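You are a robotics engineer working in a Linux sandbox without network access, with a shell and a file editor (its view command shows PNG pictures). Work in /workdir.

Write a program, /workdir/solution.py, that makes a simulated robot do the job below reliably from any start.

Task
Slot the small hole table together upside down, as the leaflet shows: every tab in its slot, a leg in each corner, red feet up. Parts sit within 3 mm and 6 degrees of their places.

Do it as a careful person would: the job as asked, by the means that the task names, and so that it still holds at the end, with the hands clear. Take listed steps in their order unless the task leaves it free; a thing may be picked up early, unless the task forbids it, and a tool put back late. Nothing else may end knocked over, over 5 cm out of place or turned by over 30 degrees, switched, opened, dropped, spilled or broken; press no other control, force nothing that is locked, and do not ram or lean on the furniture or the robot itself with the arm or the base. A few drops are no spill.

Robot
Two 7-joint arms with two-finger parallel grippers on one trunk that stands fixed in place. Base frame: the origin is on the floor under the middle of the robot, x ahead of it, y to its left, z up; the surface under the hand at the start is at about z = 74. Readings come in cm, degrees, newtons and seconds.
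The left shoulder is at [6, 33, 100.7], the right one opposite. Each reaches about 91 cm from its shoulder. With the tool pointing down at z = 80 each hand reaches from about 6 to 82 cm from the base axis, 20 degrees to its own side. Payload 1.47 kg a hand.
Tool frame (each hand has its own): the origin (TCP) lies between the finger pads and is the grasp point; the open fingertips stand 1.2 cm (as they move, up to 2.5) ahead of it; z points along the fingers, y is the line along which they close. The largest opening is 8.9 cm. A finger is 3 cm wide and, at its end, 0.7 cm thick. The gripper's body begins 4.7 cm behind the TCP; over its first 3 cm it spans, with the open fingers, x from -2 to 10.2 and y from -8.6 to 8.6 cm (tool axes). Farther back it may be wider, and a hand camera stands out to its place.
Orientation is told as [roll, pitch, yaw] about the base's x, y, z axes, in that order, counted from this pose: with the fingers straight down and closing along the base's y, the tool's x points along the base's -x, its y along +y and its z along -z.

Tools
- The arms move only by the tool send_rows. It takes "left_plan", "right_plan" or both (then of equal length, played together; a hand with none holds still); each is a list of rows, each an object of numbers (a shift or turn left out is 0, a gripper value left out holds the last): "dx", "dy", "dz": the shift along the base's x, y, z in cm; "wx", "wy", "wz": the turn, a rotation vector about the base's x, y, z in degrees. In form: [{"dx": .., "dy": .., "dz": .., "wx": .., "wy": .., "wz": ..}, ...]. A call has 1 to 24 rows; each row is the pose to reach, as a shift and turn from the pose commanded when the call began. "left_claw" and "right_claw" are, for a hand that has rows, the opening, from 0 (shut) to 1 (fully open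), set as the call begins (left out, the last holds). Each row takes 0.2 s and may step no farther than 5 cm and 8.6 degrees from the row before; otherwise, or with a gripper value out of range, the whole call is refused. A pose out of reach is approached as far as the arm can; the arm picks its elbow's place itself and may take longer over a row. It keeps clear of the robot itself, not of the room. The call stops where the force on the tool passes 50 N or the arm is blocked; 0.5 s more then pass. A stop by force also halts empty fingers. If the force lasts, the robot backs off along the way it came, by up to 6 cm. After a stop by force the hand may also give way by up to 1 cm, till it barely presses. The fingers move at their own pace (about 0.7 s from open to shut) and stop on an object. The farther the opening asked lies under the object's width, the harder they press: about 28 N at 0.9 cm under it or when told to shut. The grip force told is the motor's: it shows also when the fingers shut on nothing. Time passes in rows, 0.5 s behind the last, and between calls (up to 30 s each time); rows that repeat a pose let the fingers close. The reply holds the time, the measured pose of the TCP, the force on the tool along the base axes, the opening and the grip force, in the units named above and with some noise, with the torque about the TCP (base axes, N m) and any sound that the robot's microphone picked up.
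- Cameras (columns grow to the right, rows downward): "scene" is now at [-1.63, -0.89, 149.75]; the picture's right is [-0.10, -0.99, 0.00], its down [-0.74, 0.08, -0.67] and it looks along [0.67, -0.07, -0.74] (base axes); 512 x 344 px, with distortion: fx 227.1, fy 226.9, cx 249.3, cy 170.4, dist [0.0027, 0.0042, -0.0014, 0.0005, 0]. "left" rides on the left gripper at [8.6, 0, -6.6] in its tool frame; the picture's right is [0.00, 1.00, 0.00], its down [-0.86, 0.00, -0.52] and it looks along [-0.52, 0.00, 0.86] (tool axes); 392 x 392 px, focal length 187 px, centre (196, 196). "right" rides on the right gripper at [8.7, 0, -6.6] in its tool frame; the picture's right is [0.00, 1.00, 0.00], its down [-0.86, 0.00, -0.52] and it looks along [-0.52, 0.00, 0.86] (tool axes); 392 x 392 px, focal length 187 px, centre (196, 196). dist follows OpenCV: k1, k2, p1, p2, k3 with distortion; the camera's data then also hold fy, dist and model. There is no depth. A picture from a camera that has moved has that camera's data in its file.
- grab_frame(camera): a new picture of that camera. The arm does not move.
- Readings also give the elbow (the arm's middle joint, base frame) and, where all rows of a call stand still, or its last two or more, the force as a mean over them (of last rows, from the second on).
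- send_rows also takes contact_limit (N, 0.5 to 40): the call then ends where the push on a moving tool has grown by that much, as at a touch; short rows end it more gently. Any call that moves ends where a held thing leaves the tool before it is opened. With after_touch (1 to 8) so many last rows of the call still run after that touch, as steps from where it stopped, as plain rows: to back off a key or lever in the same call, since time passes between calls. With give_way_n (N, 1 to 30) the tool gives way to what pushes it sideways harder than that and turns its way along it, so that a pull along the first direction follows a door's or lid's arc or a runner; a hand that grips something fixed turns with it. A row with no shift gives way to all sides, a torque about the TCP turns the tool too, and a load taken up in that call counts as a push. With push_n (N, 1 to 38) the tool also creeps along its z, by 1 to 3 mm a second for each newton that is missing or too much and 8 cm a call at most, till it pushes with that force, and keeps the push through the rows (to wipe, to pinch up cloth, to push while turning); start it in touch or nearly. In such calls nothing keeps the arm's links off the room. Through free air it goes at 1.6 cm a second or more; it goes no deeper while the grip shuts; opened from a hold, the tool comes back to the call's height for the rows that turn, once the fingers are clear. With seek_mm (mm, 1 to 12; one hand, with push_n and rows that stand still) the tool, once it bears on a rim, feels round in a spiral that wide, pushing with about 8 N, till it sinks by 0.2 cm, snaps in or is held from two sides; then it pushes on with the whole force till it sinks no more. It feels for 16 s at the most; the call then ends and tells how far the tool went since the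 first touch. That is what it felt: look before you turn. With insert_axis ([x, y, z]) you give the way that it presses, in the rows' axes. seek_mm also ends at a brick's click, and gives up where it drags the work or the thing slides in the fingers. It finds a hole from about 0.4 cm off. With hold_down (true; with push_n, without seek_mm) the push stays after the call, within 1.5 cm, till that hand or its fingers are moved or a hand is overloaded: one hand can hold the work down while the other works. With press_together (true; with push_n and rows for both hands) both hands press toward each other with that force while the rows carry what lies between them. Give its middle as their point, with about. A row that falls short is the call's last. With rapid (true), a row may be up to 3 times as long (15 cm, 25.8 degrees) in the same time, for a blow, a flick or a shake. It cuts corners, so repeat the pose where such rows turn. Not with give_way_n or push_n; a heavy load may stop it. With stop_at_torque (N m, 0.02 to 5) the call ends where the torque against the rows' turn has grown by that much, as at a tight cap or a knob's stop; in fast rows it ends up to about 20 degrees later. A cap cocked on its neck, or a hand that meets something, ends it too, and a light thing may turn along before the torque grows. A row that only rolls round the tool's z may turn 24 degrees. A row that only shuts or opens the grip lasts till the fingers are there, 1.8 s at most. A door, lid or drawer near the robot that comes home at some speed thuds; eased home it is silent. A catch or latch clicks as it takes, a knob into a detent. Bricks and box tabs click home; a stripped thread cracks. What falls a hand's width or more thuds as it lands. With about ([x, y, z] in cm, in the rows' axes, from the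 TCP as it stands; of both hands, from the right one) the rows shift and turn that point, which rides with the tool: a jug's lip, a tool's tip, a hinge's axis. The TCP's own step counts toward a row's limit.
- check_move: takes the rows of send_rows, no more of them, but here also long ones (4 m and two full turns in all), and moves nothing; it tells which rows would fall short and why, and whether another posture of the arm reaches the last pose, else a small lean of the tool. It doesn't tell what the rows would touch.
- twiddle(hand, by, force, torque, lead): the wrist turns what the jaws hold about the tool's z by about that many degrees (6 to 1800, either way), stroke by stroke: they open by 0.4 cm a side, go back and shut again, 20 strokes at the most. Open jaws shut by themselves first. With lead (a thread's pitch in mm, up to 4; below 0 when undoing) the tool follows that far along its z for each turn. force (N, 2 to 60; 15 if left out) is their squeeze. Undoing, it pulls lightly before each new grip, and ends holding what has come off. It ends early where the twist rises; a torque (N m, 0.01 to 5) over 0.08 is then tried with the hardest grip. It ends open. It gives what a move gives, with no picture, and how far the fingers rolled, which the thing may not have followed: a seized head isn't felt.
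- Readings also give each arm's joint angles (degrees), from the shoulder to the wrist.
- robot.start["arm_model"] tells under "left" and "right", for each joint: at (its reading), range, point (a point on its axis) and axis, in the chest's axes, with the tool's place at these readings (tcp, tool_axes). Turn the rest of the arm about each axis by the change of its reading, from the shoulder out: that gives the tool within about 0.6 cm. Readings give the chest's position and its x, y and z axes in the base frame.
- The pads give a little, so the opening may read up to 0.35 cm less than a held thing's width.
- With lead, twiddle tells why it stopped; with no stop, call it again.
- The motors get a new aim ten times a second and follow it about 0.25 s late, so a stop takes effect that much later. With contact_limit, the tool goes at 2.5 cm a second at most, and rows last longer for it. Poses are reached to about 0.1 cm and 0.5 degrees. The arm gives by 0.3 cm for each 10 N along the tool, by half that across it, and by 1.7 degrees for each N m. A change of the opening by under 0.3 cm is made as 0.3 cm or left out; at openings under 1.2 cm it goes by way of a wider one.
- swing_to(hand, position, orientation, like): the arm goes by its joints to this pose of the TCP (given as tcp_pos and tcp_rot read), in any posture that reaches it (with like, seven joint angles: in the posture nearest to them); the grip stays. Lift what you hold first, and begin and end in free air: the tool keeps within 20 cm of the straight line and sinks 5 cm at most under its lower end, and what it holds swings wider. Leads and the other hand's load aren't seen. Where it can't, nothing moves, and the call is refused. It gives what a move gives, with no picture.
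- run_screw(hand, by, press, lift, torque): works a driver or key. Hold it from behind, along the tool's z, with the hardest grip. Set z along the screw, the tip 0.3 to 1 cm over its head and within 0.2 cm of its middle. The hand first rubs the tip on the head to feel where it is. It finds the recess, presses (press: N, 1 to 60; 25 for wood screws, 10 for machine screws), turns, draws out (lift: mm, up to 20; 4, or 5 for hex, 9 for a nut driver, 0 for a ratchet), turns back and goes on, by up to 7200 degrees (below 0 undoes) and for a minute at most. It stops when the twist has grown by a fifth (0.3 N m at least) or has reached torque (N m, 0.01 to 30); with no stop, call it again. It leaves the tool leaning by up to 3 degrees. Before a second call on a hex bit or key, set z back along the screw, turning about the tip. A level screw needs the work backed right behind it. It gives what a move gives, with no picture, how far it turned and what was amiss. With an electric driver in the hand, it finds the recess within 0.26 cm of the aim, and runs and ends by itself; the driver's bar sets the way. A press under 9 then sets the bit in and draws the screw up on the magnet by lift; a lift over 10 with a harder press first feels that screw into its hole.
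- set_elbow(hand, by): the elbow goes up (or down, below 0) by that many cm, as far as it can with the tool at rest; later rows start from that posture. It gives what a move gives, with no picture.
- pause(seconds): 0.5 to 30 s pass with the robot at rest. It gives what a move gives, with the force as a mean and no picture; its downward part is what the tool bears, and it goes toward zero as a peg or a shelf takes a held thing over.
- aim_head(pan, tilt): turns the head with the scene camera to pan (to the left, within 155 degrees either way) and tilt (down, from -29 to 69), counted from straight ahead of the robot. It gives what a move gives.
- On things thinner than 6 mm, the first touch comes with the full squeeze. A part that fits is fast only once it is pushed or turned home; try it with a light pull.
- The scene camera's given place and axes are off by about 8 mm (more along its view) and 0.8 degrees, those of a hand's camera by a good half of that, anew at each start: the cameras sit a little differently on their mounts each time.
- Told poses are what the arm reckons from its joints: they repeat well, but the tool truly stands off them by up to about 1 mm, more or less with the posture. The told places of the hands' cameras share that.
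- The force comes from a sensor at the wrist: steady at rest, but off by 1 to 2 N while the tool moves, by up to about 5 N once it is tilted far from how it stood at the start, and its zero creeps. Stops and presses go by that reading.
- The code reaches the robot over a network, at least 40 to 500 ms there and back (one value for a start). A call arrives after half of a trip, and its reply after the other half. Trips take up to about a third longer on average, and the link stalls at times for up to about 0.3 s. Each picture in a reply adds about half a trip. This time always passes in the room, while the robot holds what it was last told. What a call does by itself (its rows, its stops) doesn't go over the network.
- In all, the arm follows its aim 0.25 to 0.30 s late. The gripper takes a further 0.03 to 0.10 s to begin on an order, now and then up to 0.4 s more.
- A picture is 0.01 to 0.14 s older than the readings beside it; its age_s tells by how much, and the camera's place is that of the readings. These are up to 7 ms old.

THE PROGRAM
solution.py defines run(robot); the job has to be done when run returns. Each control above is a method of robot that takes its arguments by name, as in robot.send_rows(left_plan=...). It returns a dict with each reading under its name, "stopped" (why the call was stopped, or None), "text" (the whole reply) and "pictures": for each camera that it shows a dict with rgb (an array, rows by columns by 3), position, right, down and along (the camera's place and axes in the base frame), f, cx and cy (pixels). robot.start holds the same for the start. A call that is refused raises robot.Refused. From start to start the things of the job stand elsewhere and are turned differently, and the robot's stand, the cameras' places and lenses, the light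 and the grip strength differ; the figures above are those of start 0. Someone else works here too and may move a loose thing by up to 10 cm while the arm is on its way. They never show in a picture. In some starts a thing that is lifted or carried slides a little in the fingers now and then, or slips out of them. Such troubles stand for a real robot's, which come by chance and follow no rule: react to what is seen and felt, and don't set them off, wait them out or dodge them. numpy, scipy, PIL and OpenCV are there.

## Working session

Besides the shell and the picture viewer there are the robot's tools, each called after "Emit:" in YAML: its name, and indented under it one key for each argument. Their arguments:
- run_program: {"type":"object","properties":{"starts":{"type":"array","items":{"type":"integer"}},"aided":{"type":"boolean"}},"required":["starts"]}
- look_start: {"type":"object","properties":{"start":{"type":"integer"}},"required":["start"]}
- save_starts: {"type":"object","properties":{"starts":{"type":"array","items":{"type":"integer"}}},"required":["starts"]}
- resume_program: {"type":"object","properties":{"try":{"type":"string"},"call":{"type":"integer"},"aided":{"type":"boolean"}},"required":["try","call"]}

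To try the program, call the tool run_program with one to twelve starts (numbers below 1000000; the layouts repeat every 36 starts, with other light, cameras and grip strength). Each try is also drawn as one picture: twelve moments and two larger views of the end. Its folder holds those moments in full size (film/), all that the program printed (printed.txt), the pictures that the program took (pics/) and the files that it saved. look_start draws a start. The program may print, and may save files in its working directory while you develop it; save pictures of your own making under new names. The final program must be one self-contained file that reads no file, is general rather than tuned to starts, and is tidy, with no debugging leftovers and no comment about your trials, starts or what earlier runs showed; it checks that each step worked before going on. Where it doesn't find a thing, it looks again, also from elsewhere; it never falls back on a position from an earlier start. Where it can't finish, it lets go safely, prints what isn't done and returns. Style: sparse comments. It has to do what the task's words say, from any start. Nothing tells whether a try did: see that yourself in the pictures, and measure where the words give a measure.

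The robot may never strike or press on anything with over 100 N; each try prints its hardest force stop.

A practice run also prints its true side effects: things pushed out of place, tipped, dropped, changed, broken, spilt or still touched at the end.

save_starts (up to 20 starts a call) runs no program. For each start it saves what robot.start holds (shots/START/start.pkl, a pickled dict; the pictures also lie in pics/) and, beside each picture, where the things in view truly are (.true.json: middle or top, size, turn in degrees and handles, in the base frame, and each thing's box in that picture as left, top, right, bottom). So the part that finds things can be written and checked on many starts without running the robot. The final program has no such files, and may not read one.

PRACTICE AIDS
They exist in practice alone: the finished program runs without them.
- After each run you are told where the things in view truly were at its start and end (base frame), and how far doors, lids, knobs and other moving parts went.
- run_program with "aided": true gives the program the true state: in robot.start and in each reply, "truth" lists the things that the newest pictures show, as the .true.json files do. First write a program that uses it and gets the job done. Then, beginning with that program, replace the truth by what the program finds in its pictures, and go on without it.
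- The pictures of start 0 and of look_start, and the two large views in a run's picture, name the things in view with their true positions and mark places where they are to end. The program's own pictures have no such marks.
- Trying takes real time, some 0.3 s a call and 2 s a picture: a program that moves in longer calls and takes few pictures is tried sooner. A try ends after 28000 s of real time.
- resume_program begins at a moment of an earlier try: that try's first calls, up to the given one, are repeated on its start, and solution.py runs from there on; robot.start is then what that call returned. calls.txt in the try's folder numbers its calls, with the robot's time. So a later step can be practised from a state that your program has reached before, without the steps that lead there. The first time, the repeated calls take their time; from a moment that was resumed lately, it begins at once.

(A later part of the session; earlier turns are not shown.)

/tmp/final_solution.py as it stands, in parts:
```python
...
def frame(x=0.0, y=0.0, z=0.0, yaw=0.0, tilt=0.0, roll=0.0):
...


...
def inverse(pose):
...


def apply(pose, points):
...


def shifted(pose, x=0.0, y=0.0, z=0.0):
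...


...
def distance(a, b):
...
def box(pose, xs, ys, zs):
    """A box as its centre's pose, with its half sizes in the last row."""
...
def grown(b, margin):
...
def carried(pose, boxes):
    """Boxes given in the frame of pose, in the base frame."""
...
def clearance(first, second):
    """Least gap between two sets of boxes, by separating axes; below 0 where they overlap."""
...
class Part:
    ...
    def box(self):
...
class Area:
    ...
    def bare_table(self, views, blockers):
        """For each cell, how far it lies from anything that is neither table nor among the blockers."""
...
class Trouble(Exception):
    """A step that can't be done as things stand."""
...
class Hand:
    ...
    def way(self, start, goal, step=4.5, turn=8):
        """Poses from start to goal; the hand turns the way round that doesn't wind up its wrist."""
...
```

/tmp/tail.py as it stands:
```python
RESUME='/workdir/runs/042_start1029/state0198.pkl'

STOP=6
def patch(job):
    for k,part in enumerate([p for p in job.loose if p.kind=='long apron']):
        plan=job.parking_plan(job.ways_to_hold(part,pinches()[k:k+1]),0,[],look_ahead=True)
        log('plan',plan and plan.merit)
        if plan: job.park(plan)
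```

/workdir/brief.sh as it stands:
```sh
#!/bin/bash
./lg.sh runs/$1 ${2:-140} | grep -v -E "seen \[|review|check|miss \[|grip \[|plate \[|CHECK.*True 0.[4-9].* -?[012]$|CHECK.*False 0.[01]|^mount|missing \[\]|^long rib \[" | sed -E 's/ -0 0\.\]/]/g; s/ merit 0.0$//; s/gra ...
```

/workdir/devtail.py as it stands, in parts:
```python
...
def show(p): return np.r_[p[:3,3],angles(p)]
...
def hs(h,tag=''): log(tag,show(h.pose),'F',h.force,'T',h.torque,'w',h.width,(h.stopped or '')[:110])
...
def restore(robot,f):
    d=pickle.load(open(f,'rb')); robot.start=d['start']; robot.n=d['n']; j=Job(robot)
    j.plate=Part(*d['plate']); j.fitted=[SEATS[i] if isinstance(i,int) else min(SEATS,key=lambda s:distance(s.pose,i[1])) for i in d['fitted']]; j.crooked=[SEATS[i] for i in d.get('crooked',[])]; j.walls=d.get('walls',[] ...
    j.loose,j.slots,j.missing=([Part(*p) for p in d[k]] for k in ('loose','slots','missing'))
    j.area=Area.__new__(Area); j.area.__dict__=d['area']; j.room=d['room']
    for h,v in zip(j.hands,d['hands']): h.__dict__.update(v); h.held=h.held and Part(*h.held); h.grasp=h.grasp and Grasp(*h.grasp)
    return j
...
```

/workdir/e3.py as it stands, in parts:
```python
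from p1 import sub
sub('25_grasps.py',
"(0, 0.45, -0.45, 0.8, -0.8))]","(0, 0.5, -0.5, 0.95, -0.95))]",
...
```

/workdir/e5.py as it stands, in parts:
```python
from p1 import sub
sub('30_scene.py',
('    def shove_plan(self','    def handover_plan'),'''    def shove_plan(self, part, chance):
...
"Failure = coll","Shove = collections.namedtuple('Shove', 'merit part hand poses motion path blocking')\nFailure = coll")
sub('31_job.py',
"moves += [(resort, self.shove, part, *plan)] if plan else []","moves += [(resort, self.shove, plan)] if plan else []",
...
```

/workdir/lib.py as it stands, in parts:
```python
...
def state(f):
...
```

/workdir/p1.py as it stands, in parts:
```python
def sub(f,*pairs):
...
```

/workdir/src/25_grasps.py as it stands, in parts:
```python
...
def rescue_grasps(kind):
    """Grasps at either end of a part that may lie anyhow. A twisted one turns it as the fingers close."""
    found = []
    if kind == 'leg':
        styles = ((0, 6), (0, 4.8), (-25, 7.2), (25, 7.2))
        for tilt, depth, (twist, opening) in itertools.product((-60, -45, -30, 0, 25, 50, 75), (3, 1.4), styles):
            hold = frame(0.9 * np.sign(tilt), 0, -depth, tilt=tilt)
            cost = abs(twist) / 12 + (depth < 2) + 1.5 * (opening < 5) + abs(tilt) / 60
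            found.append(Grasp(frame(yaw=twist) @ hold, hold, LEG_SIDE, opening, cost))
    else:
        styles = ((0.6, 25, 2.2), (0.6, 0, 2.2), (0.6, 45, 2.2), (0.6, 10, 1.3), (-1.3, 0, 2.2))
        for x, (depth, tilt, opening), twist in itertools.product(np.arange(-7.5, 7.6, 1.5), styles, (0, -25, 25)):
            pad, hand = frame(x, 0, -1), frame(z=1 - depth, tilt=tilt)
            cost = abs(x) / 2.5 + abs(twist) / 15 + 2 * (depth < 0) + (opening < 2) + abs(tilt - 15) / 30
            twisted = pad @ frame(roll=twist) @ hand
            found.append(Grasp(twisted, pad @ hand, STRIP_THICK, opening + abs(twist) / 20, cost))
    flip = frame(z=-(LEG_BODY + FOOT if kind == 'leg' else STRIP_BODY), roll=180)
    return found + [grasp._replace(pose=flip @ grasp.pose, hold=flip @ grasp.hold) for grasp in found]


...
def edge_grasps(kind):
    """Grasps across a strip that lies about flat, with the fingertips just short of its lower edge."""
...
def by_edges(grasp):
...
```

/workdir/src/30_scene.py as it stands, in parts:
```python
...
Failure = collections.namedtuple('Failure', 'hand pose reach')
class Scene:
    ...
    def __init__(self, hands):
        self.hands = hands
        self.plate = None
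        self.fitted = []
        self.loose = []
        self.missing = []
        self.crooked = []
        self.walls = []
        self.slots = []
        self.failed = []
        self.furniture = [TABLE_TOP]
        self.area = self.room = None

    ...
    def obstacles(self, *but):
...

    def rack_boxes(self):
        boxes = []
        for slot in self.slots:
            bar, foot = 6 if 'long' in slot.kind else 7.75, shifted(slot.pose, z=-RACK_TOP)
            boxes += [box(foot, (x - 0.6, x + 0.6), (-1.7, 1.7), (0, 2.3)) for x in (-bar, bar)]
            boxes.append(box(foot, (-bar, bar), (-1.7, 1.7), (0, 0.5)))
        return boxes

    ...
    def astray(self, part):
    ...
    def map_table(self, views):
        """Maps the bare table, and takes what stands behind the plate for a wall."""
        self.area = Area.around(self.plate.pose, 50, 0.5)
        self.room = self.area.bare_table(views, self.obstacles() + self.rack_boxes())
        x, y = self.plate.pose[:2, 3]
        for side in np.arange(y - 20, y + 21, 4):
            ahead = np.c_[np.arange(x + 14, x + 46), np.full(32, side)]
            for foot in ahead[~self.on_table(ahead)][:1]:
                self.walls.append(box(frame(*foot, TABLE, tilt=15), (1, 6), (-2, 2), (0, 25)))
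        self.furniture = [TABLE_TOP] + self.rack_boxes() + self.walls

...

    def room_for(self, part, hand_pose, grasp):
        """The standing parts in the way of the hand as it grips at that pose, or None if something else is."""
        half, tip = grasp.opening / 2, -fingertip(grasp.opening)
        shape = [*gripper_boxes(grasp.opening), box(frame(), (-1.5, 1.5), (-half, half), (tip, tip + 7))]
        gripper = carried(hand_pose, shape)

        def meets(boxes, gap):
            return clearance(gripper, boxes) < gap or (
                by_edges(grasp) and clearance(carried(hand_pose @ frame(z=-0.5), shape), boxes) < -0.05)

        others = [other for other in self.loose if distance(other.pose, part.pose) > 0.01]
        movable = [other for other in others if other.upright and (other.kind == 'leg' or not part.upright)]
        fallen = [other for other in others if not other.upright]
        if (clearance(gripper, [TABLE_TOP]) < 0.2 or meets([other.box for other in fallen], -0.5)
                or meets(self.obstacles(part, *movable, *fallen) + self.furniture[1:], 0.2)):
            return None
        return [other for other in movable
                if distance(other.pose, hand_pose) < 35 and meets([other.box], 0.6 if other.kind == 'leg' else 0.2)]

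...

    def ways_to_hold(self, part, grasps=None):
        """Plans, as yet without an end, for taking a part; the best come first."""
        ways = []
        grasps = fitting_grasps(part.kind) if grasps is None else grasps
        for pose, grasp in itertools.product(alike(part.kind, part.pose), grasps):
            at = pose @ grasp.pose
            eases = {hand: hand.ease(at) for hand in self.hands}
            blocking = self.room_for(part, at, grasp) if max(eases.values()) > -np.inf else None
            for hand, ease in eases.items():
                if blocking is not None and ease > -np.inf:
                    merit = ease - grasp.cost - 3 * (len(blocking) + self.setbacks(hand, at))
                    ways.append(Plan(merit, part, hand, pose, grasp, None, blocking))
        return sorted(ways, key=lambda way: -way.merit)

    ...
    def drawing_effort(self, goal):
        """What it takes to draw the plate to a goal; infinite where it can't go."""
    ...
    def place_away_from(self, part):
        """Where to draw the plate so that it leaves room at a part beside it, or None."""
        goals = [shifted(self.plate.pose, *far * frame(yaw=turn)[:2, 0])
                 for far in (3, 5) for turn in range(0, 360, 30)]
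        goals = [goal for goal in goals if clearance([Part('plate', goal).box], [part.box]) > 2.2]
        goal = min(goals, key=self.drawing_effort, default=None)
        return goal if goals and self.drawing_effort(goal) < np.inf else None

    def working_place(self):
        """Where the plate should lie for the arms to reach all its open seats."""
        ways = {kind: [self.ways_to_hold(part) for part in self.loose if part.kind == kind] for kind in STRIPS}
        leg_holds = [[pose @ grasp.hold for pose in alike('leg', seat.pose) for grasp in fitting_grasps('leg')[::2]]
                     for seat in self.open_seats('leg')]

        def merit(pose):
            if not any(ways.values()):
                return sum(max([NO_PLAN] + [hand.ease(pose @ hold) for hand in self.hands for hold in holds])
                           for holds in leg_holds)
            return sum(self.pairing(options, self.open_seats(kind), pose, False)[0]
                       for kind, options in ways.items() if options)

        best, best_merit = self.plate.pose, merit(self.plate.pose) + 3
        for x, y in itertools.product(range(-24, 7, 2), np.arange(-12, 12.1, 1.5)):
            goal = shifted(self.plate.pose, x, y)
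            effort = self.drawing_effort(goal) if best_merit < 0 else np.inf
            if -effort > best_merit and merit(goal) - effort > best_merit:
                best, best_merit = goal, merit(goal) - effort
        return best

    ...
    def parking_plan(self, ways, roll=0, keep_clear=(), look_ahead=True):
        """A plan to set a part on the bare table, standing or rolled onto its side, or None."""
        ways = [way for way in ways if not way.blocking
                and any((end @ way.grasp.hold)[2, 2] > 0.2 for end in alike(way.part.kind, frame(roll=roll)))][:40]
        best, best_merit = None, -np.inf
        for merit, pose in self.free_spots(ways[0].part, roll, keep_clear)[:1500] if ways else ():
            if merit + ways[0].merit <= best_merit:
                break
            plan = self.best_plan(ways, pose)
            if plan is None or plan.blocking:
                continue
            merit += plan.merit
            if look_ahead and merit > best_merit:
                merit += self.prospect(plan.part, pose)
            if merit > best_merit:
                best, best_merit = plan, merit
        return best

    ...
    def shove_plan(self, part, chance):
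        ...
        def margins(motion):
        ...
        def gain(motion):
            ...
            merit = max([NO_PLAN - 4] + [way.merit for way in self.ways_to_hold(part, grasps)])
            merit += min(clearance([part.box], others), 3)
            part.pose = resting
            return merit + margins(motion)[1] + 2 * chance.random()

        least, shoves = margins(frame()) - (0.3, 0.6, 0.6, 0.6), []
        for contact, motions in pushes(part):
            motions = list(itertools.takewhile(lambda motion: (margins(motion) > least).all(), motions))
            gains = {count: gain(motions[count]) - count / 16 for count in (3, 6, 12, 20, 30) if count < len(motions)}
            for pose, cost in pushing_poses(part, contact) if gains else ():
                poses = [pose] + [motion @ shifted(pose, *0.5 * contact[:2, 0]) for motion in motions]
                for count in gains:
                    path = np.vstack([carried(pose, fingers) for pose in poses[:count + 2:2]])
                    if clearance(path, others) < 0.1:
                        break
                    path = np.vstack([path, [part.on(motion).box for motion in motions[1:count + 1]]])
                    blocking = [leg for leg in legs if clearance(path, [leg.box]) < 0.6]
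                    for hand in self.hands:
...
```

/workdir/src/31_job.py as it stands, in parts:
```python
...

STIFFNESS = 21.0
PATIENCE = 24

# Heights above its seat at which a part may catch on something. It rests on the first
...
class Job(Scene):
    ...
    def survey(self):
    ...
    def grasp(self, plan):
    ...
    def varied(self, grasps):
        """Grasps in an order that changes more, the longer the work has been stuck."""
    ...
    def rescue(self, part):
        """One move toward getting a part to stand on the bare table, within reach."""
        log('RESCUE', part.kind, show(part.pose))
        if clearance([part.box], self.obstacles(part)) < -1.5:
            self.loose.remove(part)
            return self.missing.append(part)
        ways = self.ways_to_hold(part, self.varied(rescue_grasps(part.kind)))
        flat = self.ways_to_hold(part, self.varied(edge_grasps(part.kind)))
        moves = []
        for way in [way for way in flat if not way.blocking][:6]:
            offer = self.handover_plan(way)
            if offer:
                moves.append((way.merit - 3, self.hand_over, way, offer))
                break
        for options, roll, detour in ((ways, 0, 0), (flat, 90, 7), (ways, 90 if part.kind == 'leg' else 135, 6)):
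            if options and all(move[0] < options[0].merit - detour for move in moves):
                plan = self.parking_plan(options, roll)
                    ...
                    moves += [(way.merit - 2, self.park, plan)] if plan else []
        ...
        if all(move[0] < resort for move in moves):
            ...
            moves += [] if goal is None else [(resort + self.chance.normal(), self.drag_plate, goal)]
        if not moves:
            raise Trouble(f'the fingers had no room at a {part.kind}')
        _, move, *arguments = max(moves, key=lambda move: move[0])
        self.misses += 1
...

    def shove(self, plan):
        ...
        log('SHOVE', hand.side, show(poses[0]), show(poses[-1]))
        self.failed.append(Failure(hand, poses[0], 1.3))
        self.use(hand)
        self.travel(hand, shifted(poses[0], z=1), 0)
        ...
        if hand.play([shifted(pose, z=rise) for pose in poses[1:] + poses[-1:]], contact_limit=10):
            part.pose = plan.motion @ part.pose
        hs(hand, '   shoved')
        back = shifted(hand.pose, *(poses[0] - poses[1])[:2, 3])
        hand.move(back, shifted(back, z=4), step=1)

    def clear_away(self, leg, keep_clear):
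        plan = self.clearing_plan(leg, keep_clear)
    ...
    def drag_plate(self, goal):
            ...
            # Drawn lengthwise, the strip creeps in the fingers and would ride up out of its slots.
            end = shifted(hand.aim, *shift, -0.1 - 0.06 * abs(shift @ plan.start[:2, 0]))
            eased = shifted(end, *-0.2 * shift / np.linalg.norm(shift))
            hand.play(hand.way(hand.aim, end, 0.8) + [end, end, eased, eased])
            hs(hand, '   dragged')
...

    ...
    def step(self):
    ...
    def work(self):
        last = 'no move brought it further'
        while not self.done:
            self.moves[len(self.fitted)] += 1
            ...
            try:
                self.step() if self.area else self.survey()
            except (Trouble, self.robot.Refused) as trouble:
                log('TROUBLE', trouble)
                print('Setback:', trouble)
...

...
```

View /workdir/v/a.png

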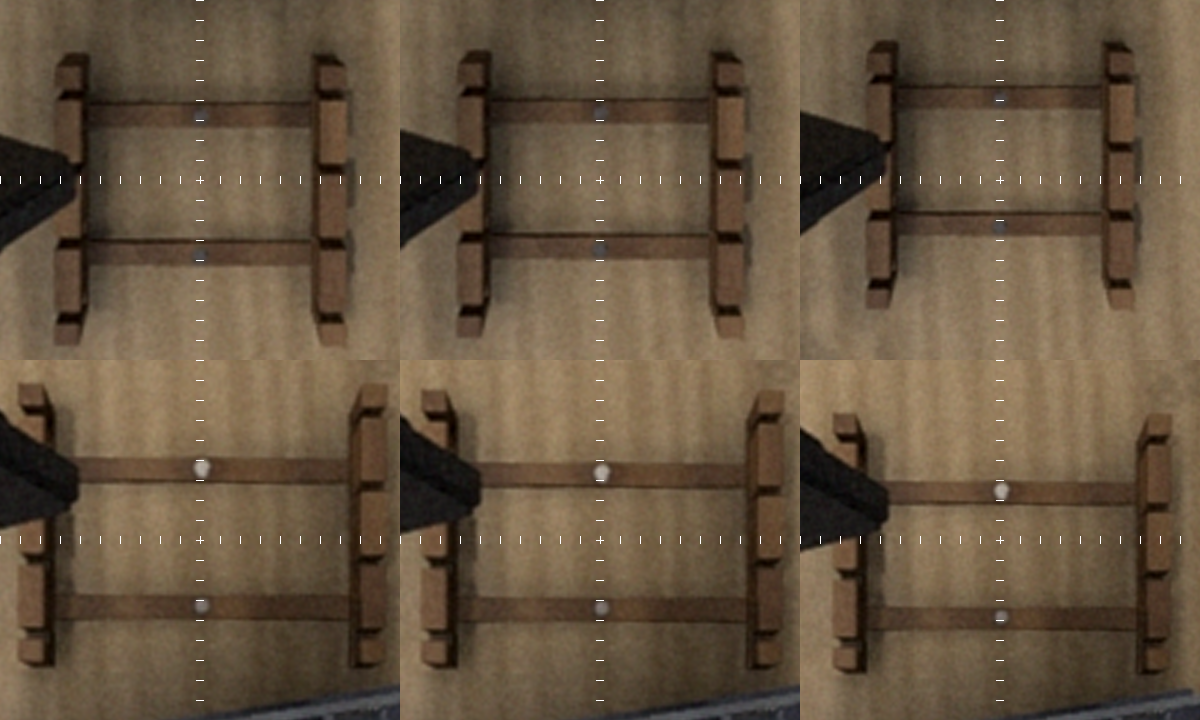

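```bash
cd /workdir && rm -rf src_v8 && cp -r src src_v8 && cat > /tmp/e.py <<'EOF'
from p1 import sub
sub('30_scene.py', '''    def rack_boxes(self):
        boxes = []
''', '''    def rack_boxes(self):
        """A rack is two combs, joined by a low rail just inside either end slot."""
        boxes = []
''', '''            boxes.append(box(foot, (-bar, bar), (-1.7, 1.7), (0, 0.5)))
''', '''            beside = [apply(inverse(foot), other.centre)[1] / 2 for other in self.slots
                      if 0 < distance(other.pose, slot.pose) < 5]
            boxes += [box(foot, (-bar, bar), (y - 0.6, y + 0.6), (0, 0.4)) for y in beside if len(beside) == 1]
''', '''        self.room = self.area.bare_table(views, self.obstacles() + self.rack_boxes())
''', '''        racks = self.rack_boxes() + [grown(slot.box, 0.3) for slot in self.slots]
        self.room = self.area.bare_table(views, self.obstacles() + racks)
''', '''    def room_for(self, part, hand_pose, grasp):
''', '''    def room_for(self, part, hand_pose, grasp, slack=0):
''', '''        def meets(boxes, gap):
            return clearance(gripper, boxes) < gap or (
                by_edges(grasp) and clearance(carried(hand_pose @ frame(z=-0.5), shape), boxes) < -0.05)
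''', '''        def meets(boxes, gap, slack=0):
            return clearance(gripper, boxes) < gap - slack or (
                by_edges(grasp) and clearance(carried(hand_pose @ frame(z=-0.5), shape), boxes) < -0.05 - slack)
''', 'self.furniture[1:], 0.2)):', 'self.furniture[1:], 0.2, slack)):',
'''    def ways_to_hold(self, part, grasps=None):
        """Plans, as yet without an end, for taking a part; the best come first."""
''', '''    def jams_at(self, part):
        """The directions in which a part could not be moved from about where it lies."""
        return [direction for centre, direction in self.jams if np.linalg.norm(centre - part.centre) < 6]

    def ways_to_hold(self, part, grasps=None, slack=0):
        """Plans, as yet without an end, for taking a part; the best come first. slack narrows the margins."""
''', 'self.room_for(part, at, grasp) if max', 'self.room_for(part, at, grasp, slack) if max',
'''        self.failed = []
''', '''        self.failed = []
        self.jams = []
''', ('''        goals = [shifted(self.plate.pose, *far''', '''    def working_place'''), '''        best, best_merit = None, -np.inf
        for far, turn in itertools.product((1.6, 3, 5), range(0, 360, 30)):
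            goal = shifted(self.plate.pose, *far * frame(yaw=turn)[:2, 0])
            gap = clearance([Part('plate', goal).box], [part.box])
            merit = min(gap, 3) - self.drawing_effort(goal) if gap > 1.45 else -np.inf
            if merit > best_merit:
                best, best_merit = goal, merit
        return best

''', '''            gains = {count: gain(motions[count]) - count / 16 for count in (3, 6, 12, 20, 30) if count < len(motions)}
''', '''            jams = sum(direction @ contact[:2, 0] > 0.5 for direction in self.jams_at(part))
            gains = {count: gain(motions[count]) - count / 16 - 6 * jams
                     for count in (3, 6, 12, 20, 30) if count < len(motions)}
''')
sub('25_grasps.py', '''        styles = ((0, 6), (0, 4.8), (-25, 7.2), (25, 7.2))
        for tilt, depth, (twist, opening) in itertools.product((-60, -45, -30, 0, 25, 50, 75), (3, 1.4), styles):
            hold = frame(0.9 * np.sign(tilt), 0, -depth, tilt=tilt)
            cost = abs(twist) / 12 + (depth < 2) + 1.5 * (opening < 5) + abs(tilt) / 60
''', '''        styles = ((0, 6, 0.9), (0, 6, 1.6), (0, 4.8, 0.9), (-25, 7.2, 0.9), (25, 7.2, 0.9))
        for tilt, depth, (twist, opening, off) in itertools.product((-60, -45, -30, 0, 25, 50, 75), (3, 1.4), styles):
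            hold = frame(off * np.sign(tilt), 0, -depth, tilt=tilt)
            cost = abs(twist) / 12 + (depth < 2) + (off > 1) + 1.5 * (opening < 5) + abs(tilt) / 60
''')
sub('31_job.py', '''        ways = self.ways_to_hold(part, self.varied(rescue_grasps(part.kind)))
        flat = self.ways_to_hold(part, self.varied(edge_grasps(part.kind)))
''', '''        slack = min(0.4, 0.2 * len(self.jams_at(part)))
        ways = self.ways_to_hold(part, self.varied(rescue_grasps(part.kind)), slack)
        flat = self.ways_to_hold(part, self.varied(edge_grasps(part.kind)), slack)
''', '''        if not moves:
            raise Trouble(f'the fingers had no room''', '''        if not moves:
            self.jams.append((part.centre, np.zeros(2)))
            raise Trouble(f'the fingers had no room''',
'''            part.pose = plan.motion @ part.pose
        hs(hand, '   shoved')
        back = shifted(hand.pose, *(poses[0] - poses[1])[:2, 3])
''', '''            part.pose = plan.motion @ part.pose
        else:
            self.jams.append((part.centre, course))
        hs(hand, '   shoved')
        back = shifted(hand.pose, *-0.5 * course)
''', '''        self.failed.append(Failure(hand, poses[0], 1.3))
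''', '''        course = (poses[1] - poses[0])[:2, 3] / distance(*poses[:2])
        self.failed.append(Failure(hand, poses[0], 1.3))
''', '''            end = shifted(hand.aim, *shift, -0.1 - 0.06 * abs(shift @ plan.start[:2, 0]))
            eased = shifted(end, *-0.2 * shift / np.linalg.norm(shift))
''', '''            eased = shifted(hand.aim, *shift, -0.1 - 0.06 * abs(shift @ plan.start[:2, 0]))
            end = shifted(eased, *ARM_GIVE * shift / np.linalg.norm(shift))
''', '''STIFFNESS = 21.0
''', '''STIFFNESS = 21.0
ARM_GIVE = 0.6
''', '''                self.step() if self.area else self.survey()
''', '''                self.step() if self.area else self.survey()
                last = 'no move brought it further'
''', '''        last = 'no move brought it further'
        while''', '''        last = None
        while''')
EOF
python3 /tmp/e.py && python3 final.py /tmp/final_solution.py && sed -i "s/j.furniture=d\['furniture'\]$/j.furniture=d['furniture']/; s/    j.area=Area.__new__(Area)/    j.furniture=[TABLE_TOP]+j.rack_boxes()+j.walls; j.area=Area.__new__(Area)/" devtail.py && cat > t26.py <<'EOF'
from lib import *
for a in sys.argv[1:]:
    r,n=a.split(':'); J=state('runs/%s/state%04d.pkl'%(r,int(n)))
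    part=[p for p in J.loose if J.astray(p)][0]
    def park(plan): print('  park',plan.part.kind,plan.hand.side,show(plan.end),round(plan.merit,1),show(plan.start@plan.grasp.pose))
    def hand_over(way,offer): print('  hand',round(way.merit,1),show(way.start@way.grasp.pose))
    def shove(plan): print('  shove',plan.hand.side,show(plan.poses[0]),show(plan.poses[-1]),round(plan.merit,1),len(plan.blocking)); J.jams.append((part.centre,2*(plan.poses[1]-plan.poses[0])[:2,3]))
    def drag(goal): print('  drag',show(goal)-show(J.plate.pose)); J.plate=Part('plate',goal)
    J.park,J.hand_over,J.shove,J.drag_plate=park,hand_over,shove,drag
    for k in range(3):
        J.moves[len(J.fitted)]+=1; J.rescue(part)
EOF
python3 t26.py 045_start2019:432 045_start2026:283 045_start2026:337
```

```text
lines 2146 once: ['run']
attrs never read: set()
undefined: set()
RESCUE leg [ 68.48 -18.63  76.   -88.     0.   -90.  ]
  park leg right [ 79.75 -28.08  85.   180.    -0.     0.  ] -1.8 [  65.48  -18.74   76.9  -178.    -15.     -0.  ]
RESCUE leg [ 68.48 -18.63  76.   -88.     0.   -90.  ]
  park leg right [ 79.75 -28.08  85.   180.    -0.     0.  ] -1.8 [  65.48  -18.74   76.9  -178.    -15.     -0.  ]
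RESCUE leg [ 68.48 -18.63  76.   -88.     0.   -90.  ]
  park leg right [ 79.75 -28.08  85.   180.    -0.     0.  ] -1.8 [  65.48  -18.74   76.9  -178.    -15.     -0.  ]
RESCUE cross rib [ 65.78  -7.29  74.42 179.84  -0.76  87.65]
  shove right [ 76.04  -9.82  77.   179.84  25.     0.  ] [ 60.54  -9.78  77.   179.84  25.     0.  ] -1.7 0
RESCUE cross rib [ 65.78  -7.29  74.42 179.84  -0.76  87.65]
  hand -0.2 [ 64.3   -9.89  76.73 179.84  -0.76  -2.35]
RESCUE cross rib [ 65.78  -7.29  74.42 179.84  -0.76  87.65]
  hand -0.2 [ 64.3   -9.89  76.73 179.84  -0.76  -2.35]
RESCUE cross rib [  62.95   -7.46   74.23 -179.58   -0.     90.  ]
  shove right [  73.23   -9.89   77.   -179.58   25.      0.  ] [  62.73   -9.97   77.   -179.58   25.      0.  ] -1.4 0
RESCUE cross rib [  62.95   -7.46   74.23 -179.58   -0.     90.  ]
  shove right [ 52.32 -10.04  76.59 -89.58  -0.     0.  ] [ 55.82 -10.02  76.59 -89.58  -0.     0.  ] -7.1 0
RESCUE cross rib [  62.95   -7.46   74.23 -179.58   -0.     90.  ]
  hand -0.2 [  61.47   -9.98   76.63 -179.58   -0.     -0.  ]
```

```bash
cd /workdir && ls && wc -l src/*.py && cat build.sh && cat devtail.py && cat rs.sh && cat b2.sh && ls runs | tail -15
```

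```text
__pycache__
b2.sh
brief.sh
build.sh
c1.txt
c2.txt
dev2.py
devlib.py
devtail.py
drop.py
drop1.txt
drop2.txt
drops1.pkl
drops2.pkl
drops3.pkl
e1.py
e2.py
e3.py
e4.py
e5.py
e6.py
exp1.py
final.py
lg.sh
lib.py
mont.py
p1.py
pic.sh
pics
rs.sh
runs
shots
solution.py
src
src_v3
src_v4
src_v5
src_v6
src_v7
src_v8
start0
t1.py
t10.py
t11.py
t12.py
t13.py
t14.py
t15.py
t16.py
t17.py
t18.py
t19.py
t2.py
t20.py
t21.py
t22.py
t23.py
t24.py
t25.py
t26.py
t27.py
t28.py
t29.py
t3.py
t4.py
t5.py
t6.py
t7.py
t8.py
t9.py
tab.py
up.py
v
vt.py
x_drag.py
x_shove.py
   271 src/00_head.py
   379 src/10_vision.py
   154 src/11_stray.py
   187 src/20_arm.py
   133 src/25_grasps.py
   313 src/30_scene.py
   751 src/31_job.py
  2188 total
#!/bin/bash
# usage: build.sh [tail files]
cd /workdir; cat src/[0-3]*.py "$@" > solution.py; python3 -m py_compile solution.py && wc -l solution.py

# ---- dev helpers
import pickle
np.set_printoptions(precision=2,suppress=True,linewidth=200)
LOG=open('log.txt','a',buffering=1)
def log(*a): print(*a,file=LOG)
def show(p): return np.r_[p[:3,3],angles(p)]
def keep(name,o): pickle.dump(o,open(name+'.pkl','wb'))
def hs(h,tag=''): log(tag,show(h.pose),'F',h.force,'T',h.torque,'w',h.width,(h.stopped or '')[:110])
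def slim(v): return dict(v.__dict__,rgb=v.rgb.astype(np.uint8),mount=v.mount.copy(),directions=None)
STASH=[0]
def stash(job,hand,view):
    STASH[0]+=1
    keep('look%03d'%STASH[0],dict(view=slim(view),plate=job.plate.pose,fitted=[SEATS.index(s) for s in job.fitted],loose=[(p.kind,p.pose) for p in job.loose],held=hand.held and (hand.held.kind,hand.held.pose),hand=hand.pose))
import copy
RESUME=None
STOP=99
def patch(job): pass
class Counted:
    def __init__(s,r,n=0): s.r,s.n,s.start,s.Refused=r,n,r.start,r.Refused
    def __getattr__(s,k):
        f=getattr(s.r,k)
        def g(**a):
            s.n+=1; s.hook(k,a); return f(**a)
        return g
    def hook(s,k,a): pass
def bare(p): return p and (p.kind,p.pose.copy())
def checkpoint(j):
    n=j.robot.n; log('== call',n)
    keep('state%04d'%n,dict(n=n,start={k:j.robot.start[k] for k in j.robot.start if k!='pictures'},plate=bare(j.plate),fitted=[SEATS.index(s) for s in j.fitted],crooked=[SEATS.index(s) for s in j.crooked],walls=j.walls,loose=[bare(p) for p in j.loose],slots=[bare(p) for p in j.slots],missing=[bare(p) for p in j.missing],furniture=j.furniture,
        area=j.area.__dict__,room=j.room,hands=[dict({k:v for k,v in h.__dict__.items() if k not in('robot','move','play')},held=bare(h.held),grasp=h.grasp and tuple(h.grasp)) for h in j.hands]))
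def restore(robot,f):
    d=pickle.load(open(f,'rb')); robot.start=d['start']; robot.n=d['n']; j=Job(robot)
    j.plate=Part(*d['plate']); j.fitted=[SEATS[i] if isinstance(i,int) else min(SEATS,key=lambda s:distance(s.pose,i[1])) for i in d['fitted']]; j.crooked=[SEATS[i] for i in d.get('crooked',[])]; j.walls=d.get('walls',[]); j.furniture=d['furniture']
    j.loose,j.slots,j.missing=([Part(*p) for p in d[k]] for k in ('loose','slots','missing'))
    j.furniture=[TABLE_TOP]+j.rack_boxes()+j.walls; j.area=Area.__new__(Area); j.area.__dict__=d['area']; j.room=d['room']
    for h,v in zip(j.hands,d['hands']): h.__dict__.update(v); h.held=h.held and Part(*h.held); h.grasp=h.grasp and Grasp(*h.grasp)
    return j
def make_job(robot):
    robot=Counted(robot)
    job=restore(robot,RESUME) if RESUME else Job(robot)
    patch(job)
    seen=collections.Counter(); step=job.step
    def guarded():
        if len(job.fitted)>=STOP: raise DeadEnd('dev: stop')
        try: step()
        except (Trouble,robot.Refused) as t:
            k=(str(t),len(job.fitted)); seen[k]+=1
            if seen[k]>4 and not isinstance(t,Slipped): raise DeadEnd('dev: repeated '+str(t))
            raise
    job.step=guarded
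    return job
#!/bin/bash
# rs.sh run call [extra python] : build with a resume state
cd /workdir; printf "RESUME='/workdir/runs/%s/state%04d.pkl'\n%s\n" $1 $2 "$3" > /tmp/tail.py; ./build.sh devtail.py /tmp/tail.py
#!/bin/bash
./brief.sh $1 $2 | sed -E 's/[0-9]+:take (long rib|cross rib|long apron|short apron|leg) (left|right) \[[^]]*\]( grasp \[[^]]*\])?( merit -?[0-9]+)? ?\| FITTED [a-z ]+\|/./g; s/ PLATE SEARCHED \[[^]]*\]\|/PS|/g; s/array\(//g; s/, 0, [01]\)//g'
042_start1043
043_start1029
044_start1029
045_start2016
045_start2017
045_start2018
045_start2019
045_start2020
045_start2021
045_start2022
045_start2023
045_start2024
045_start2025
045_start2026
045_start2027
```

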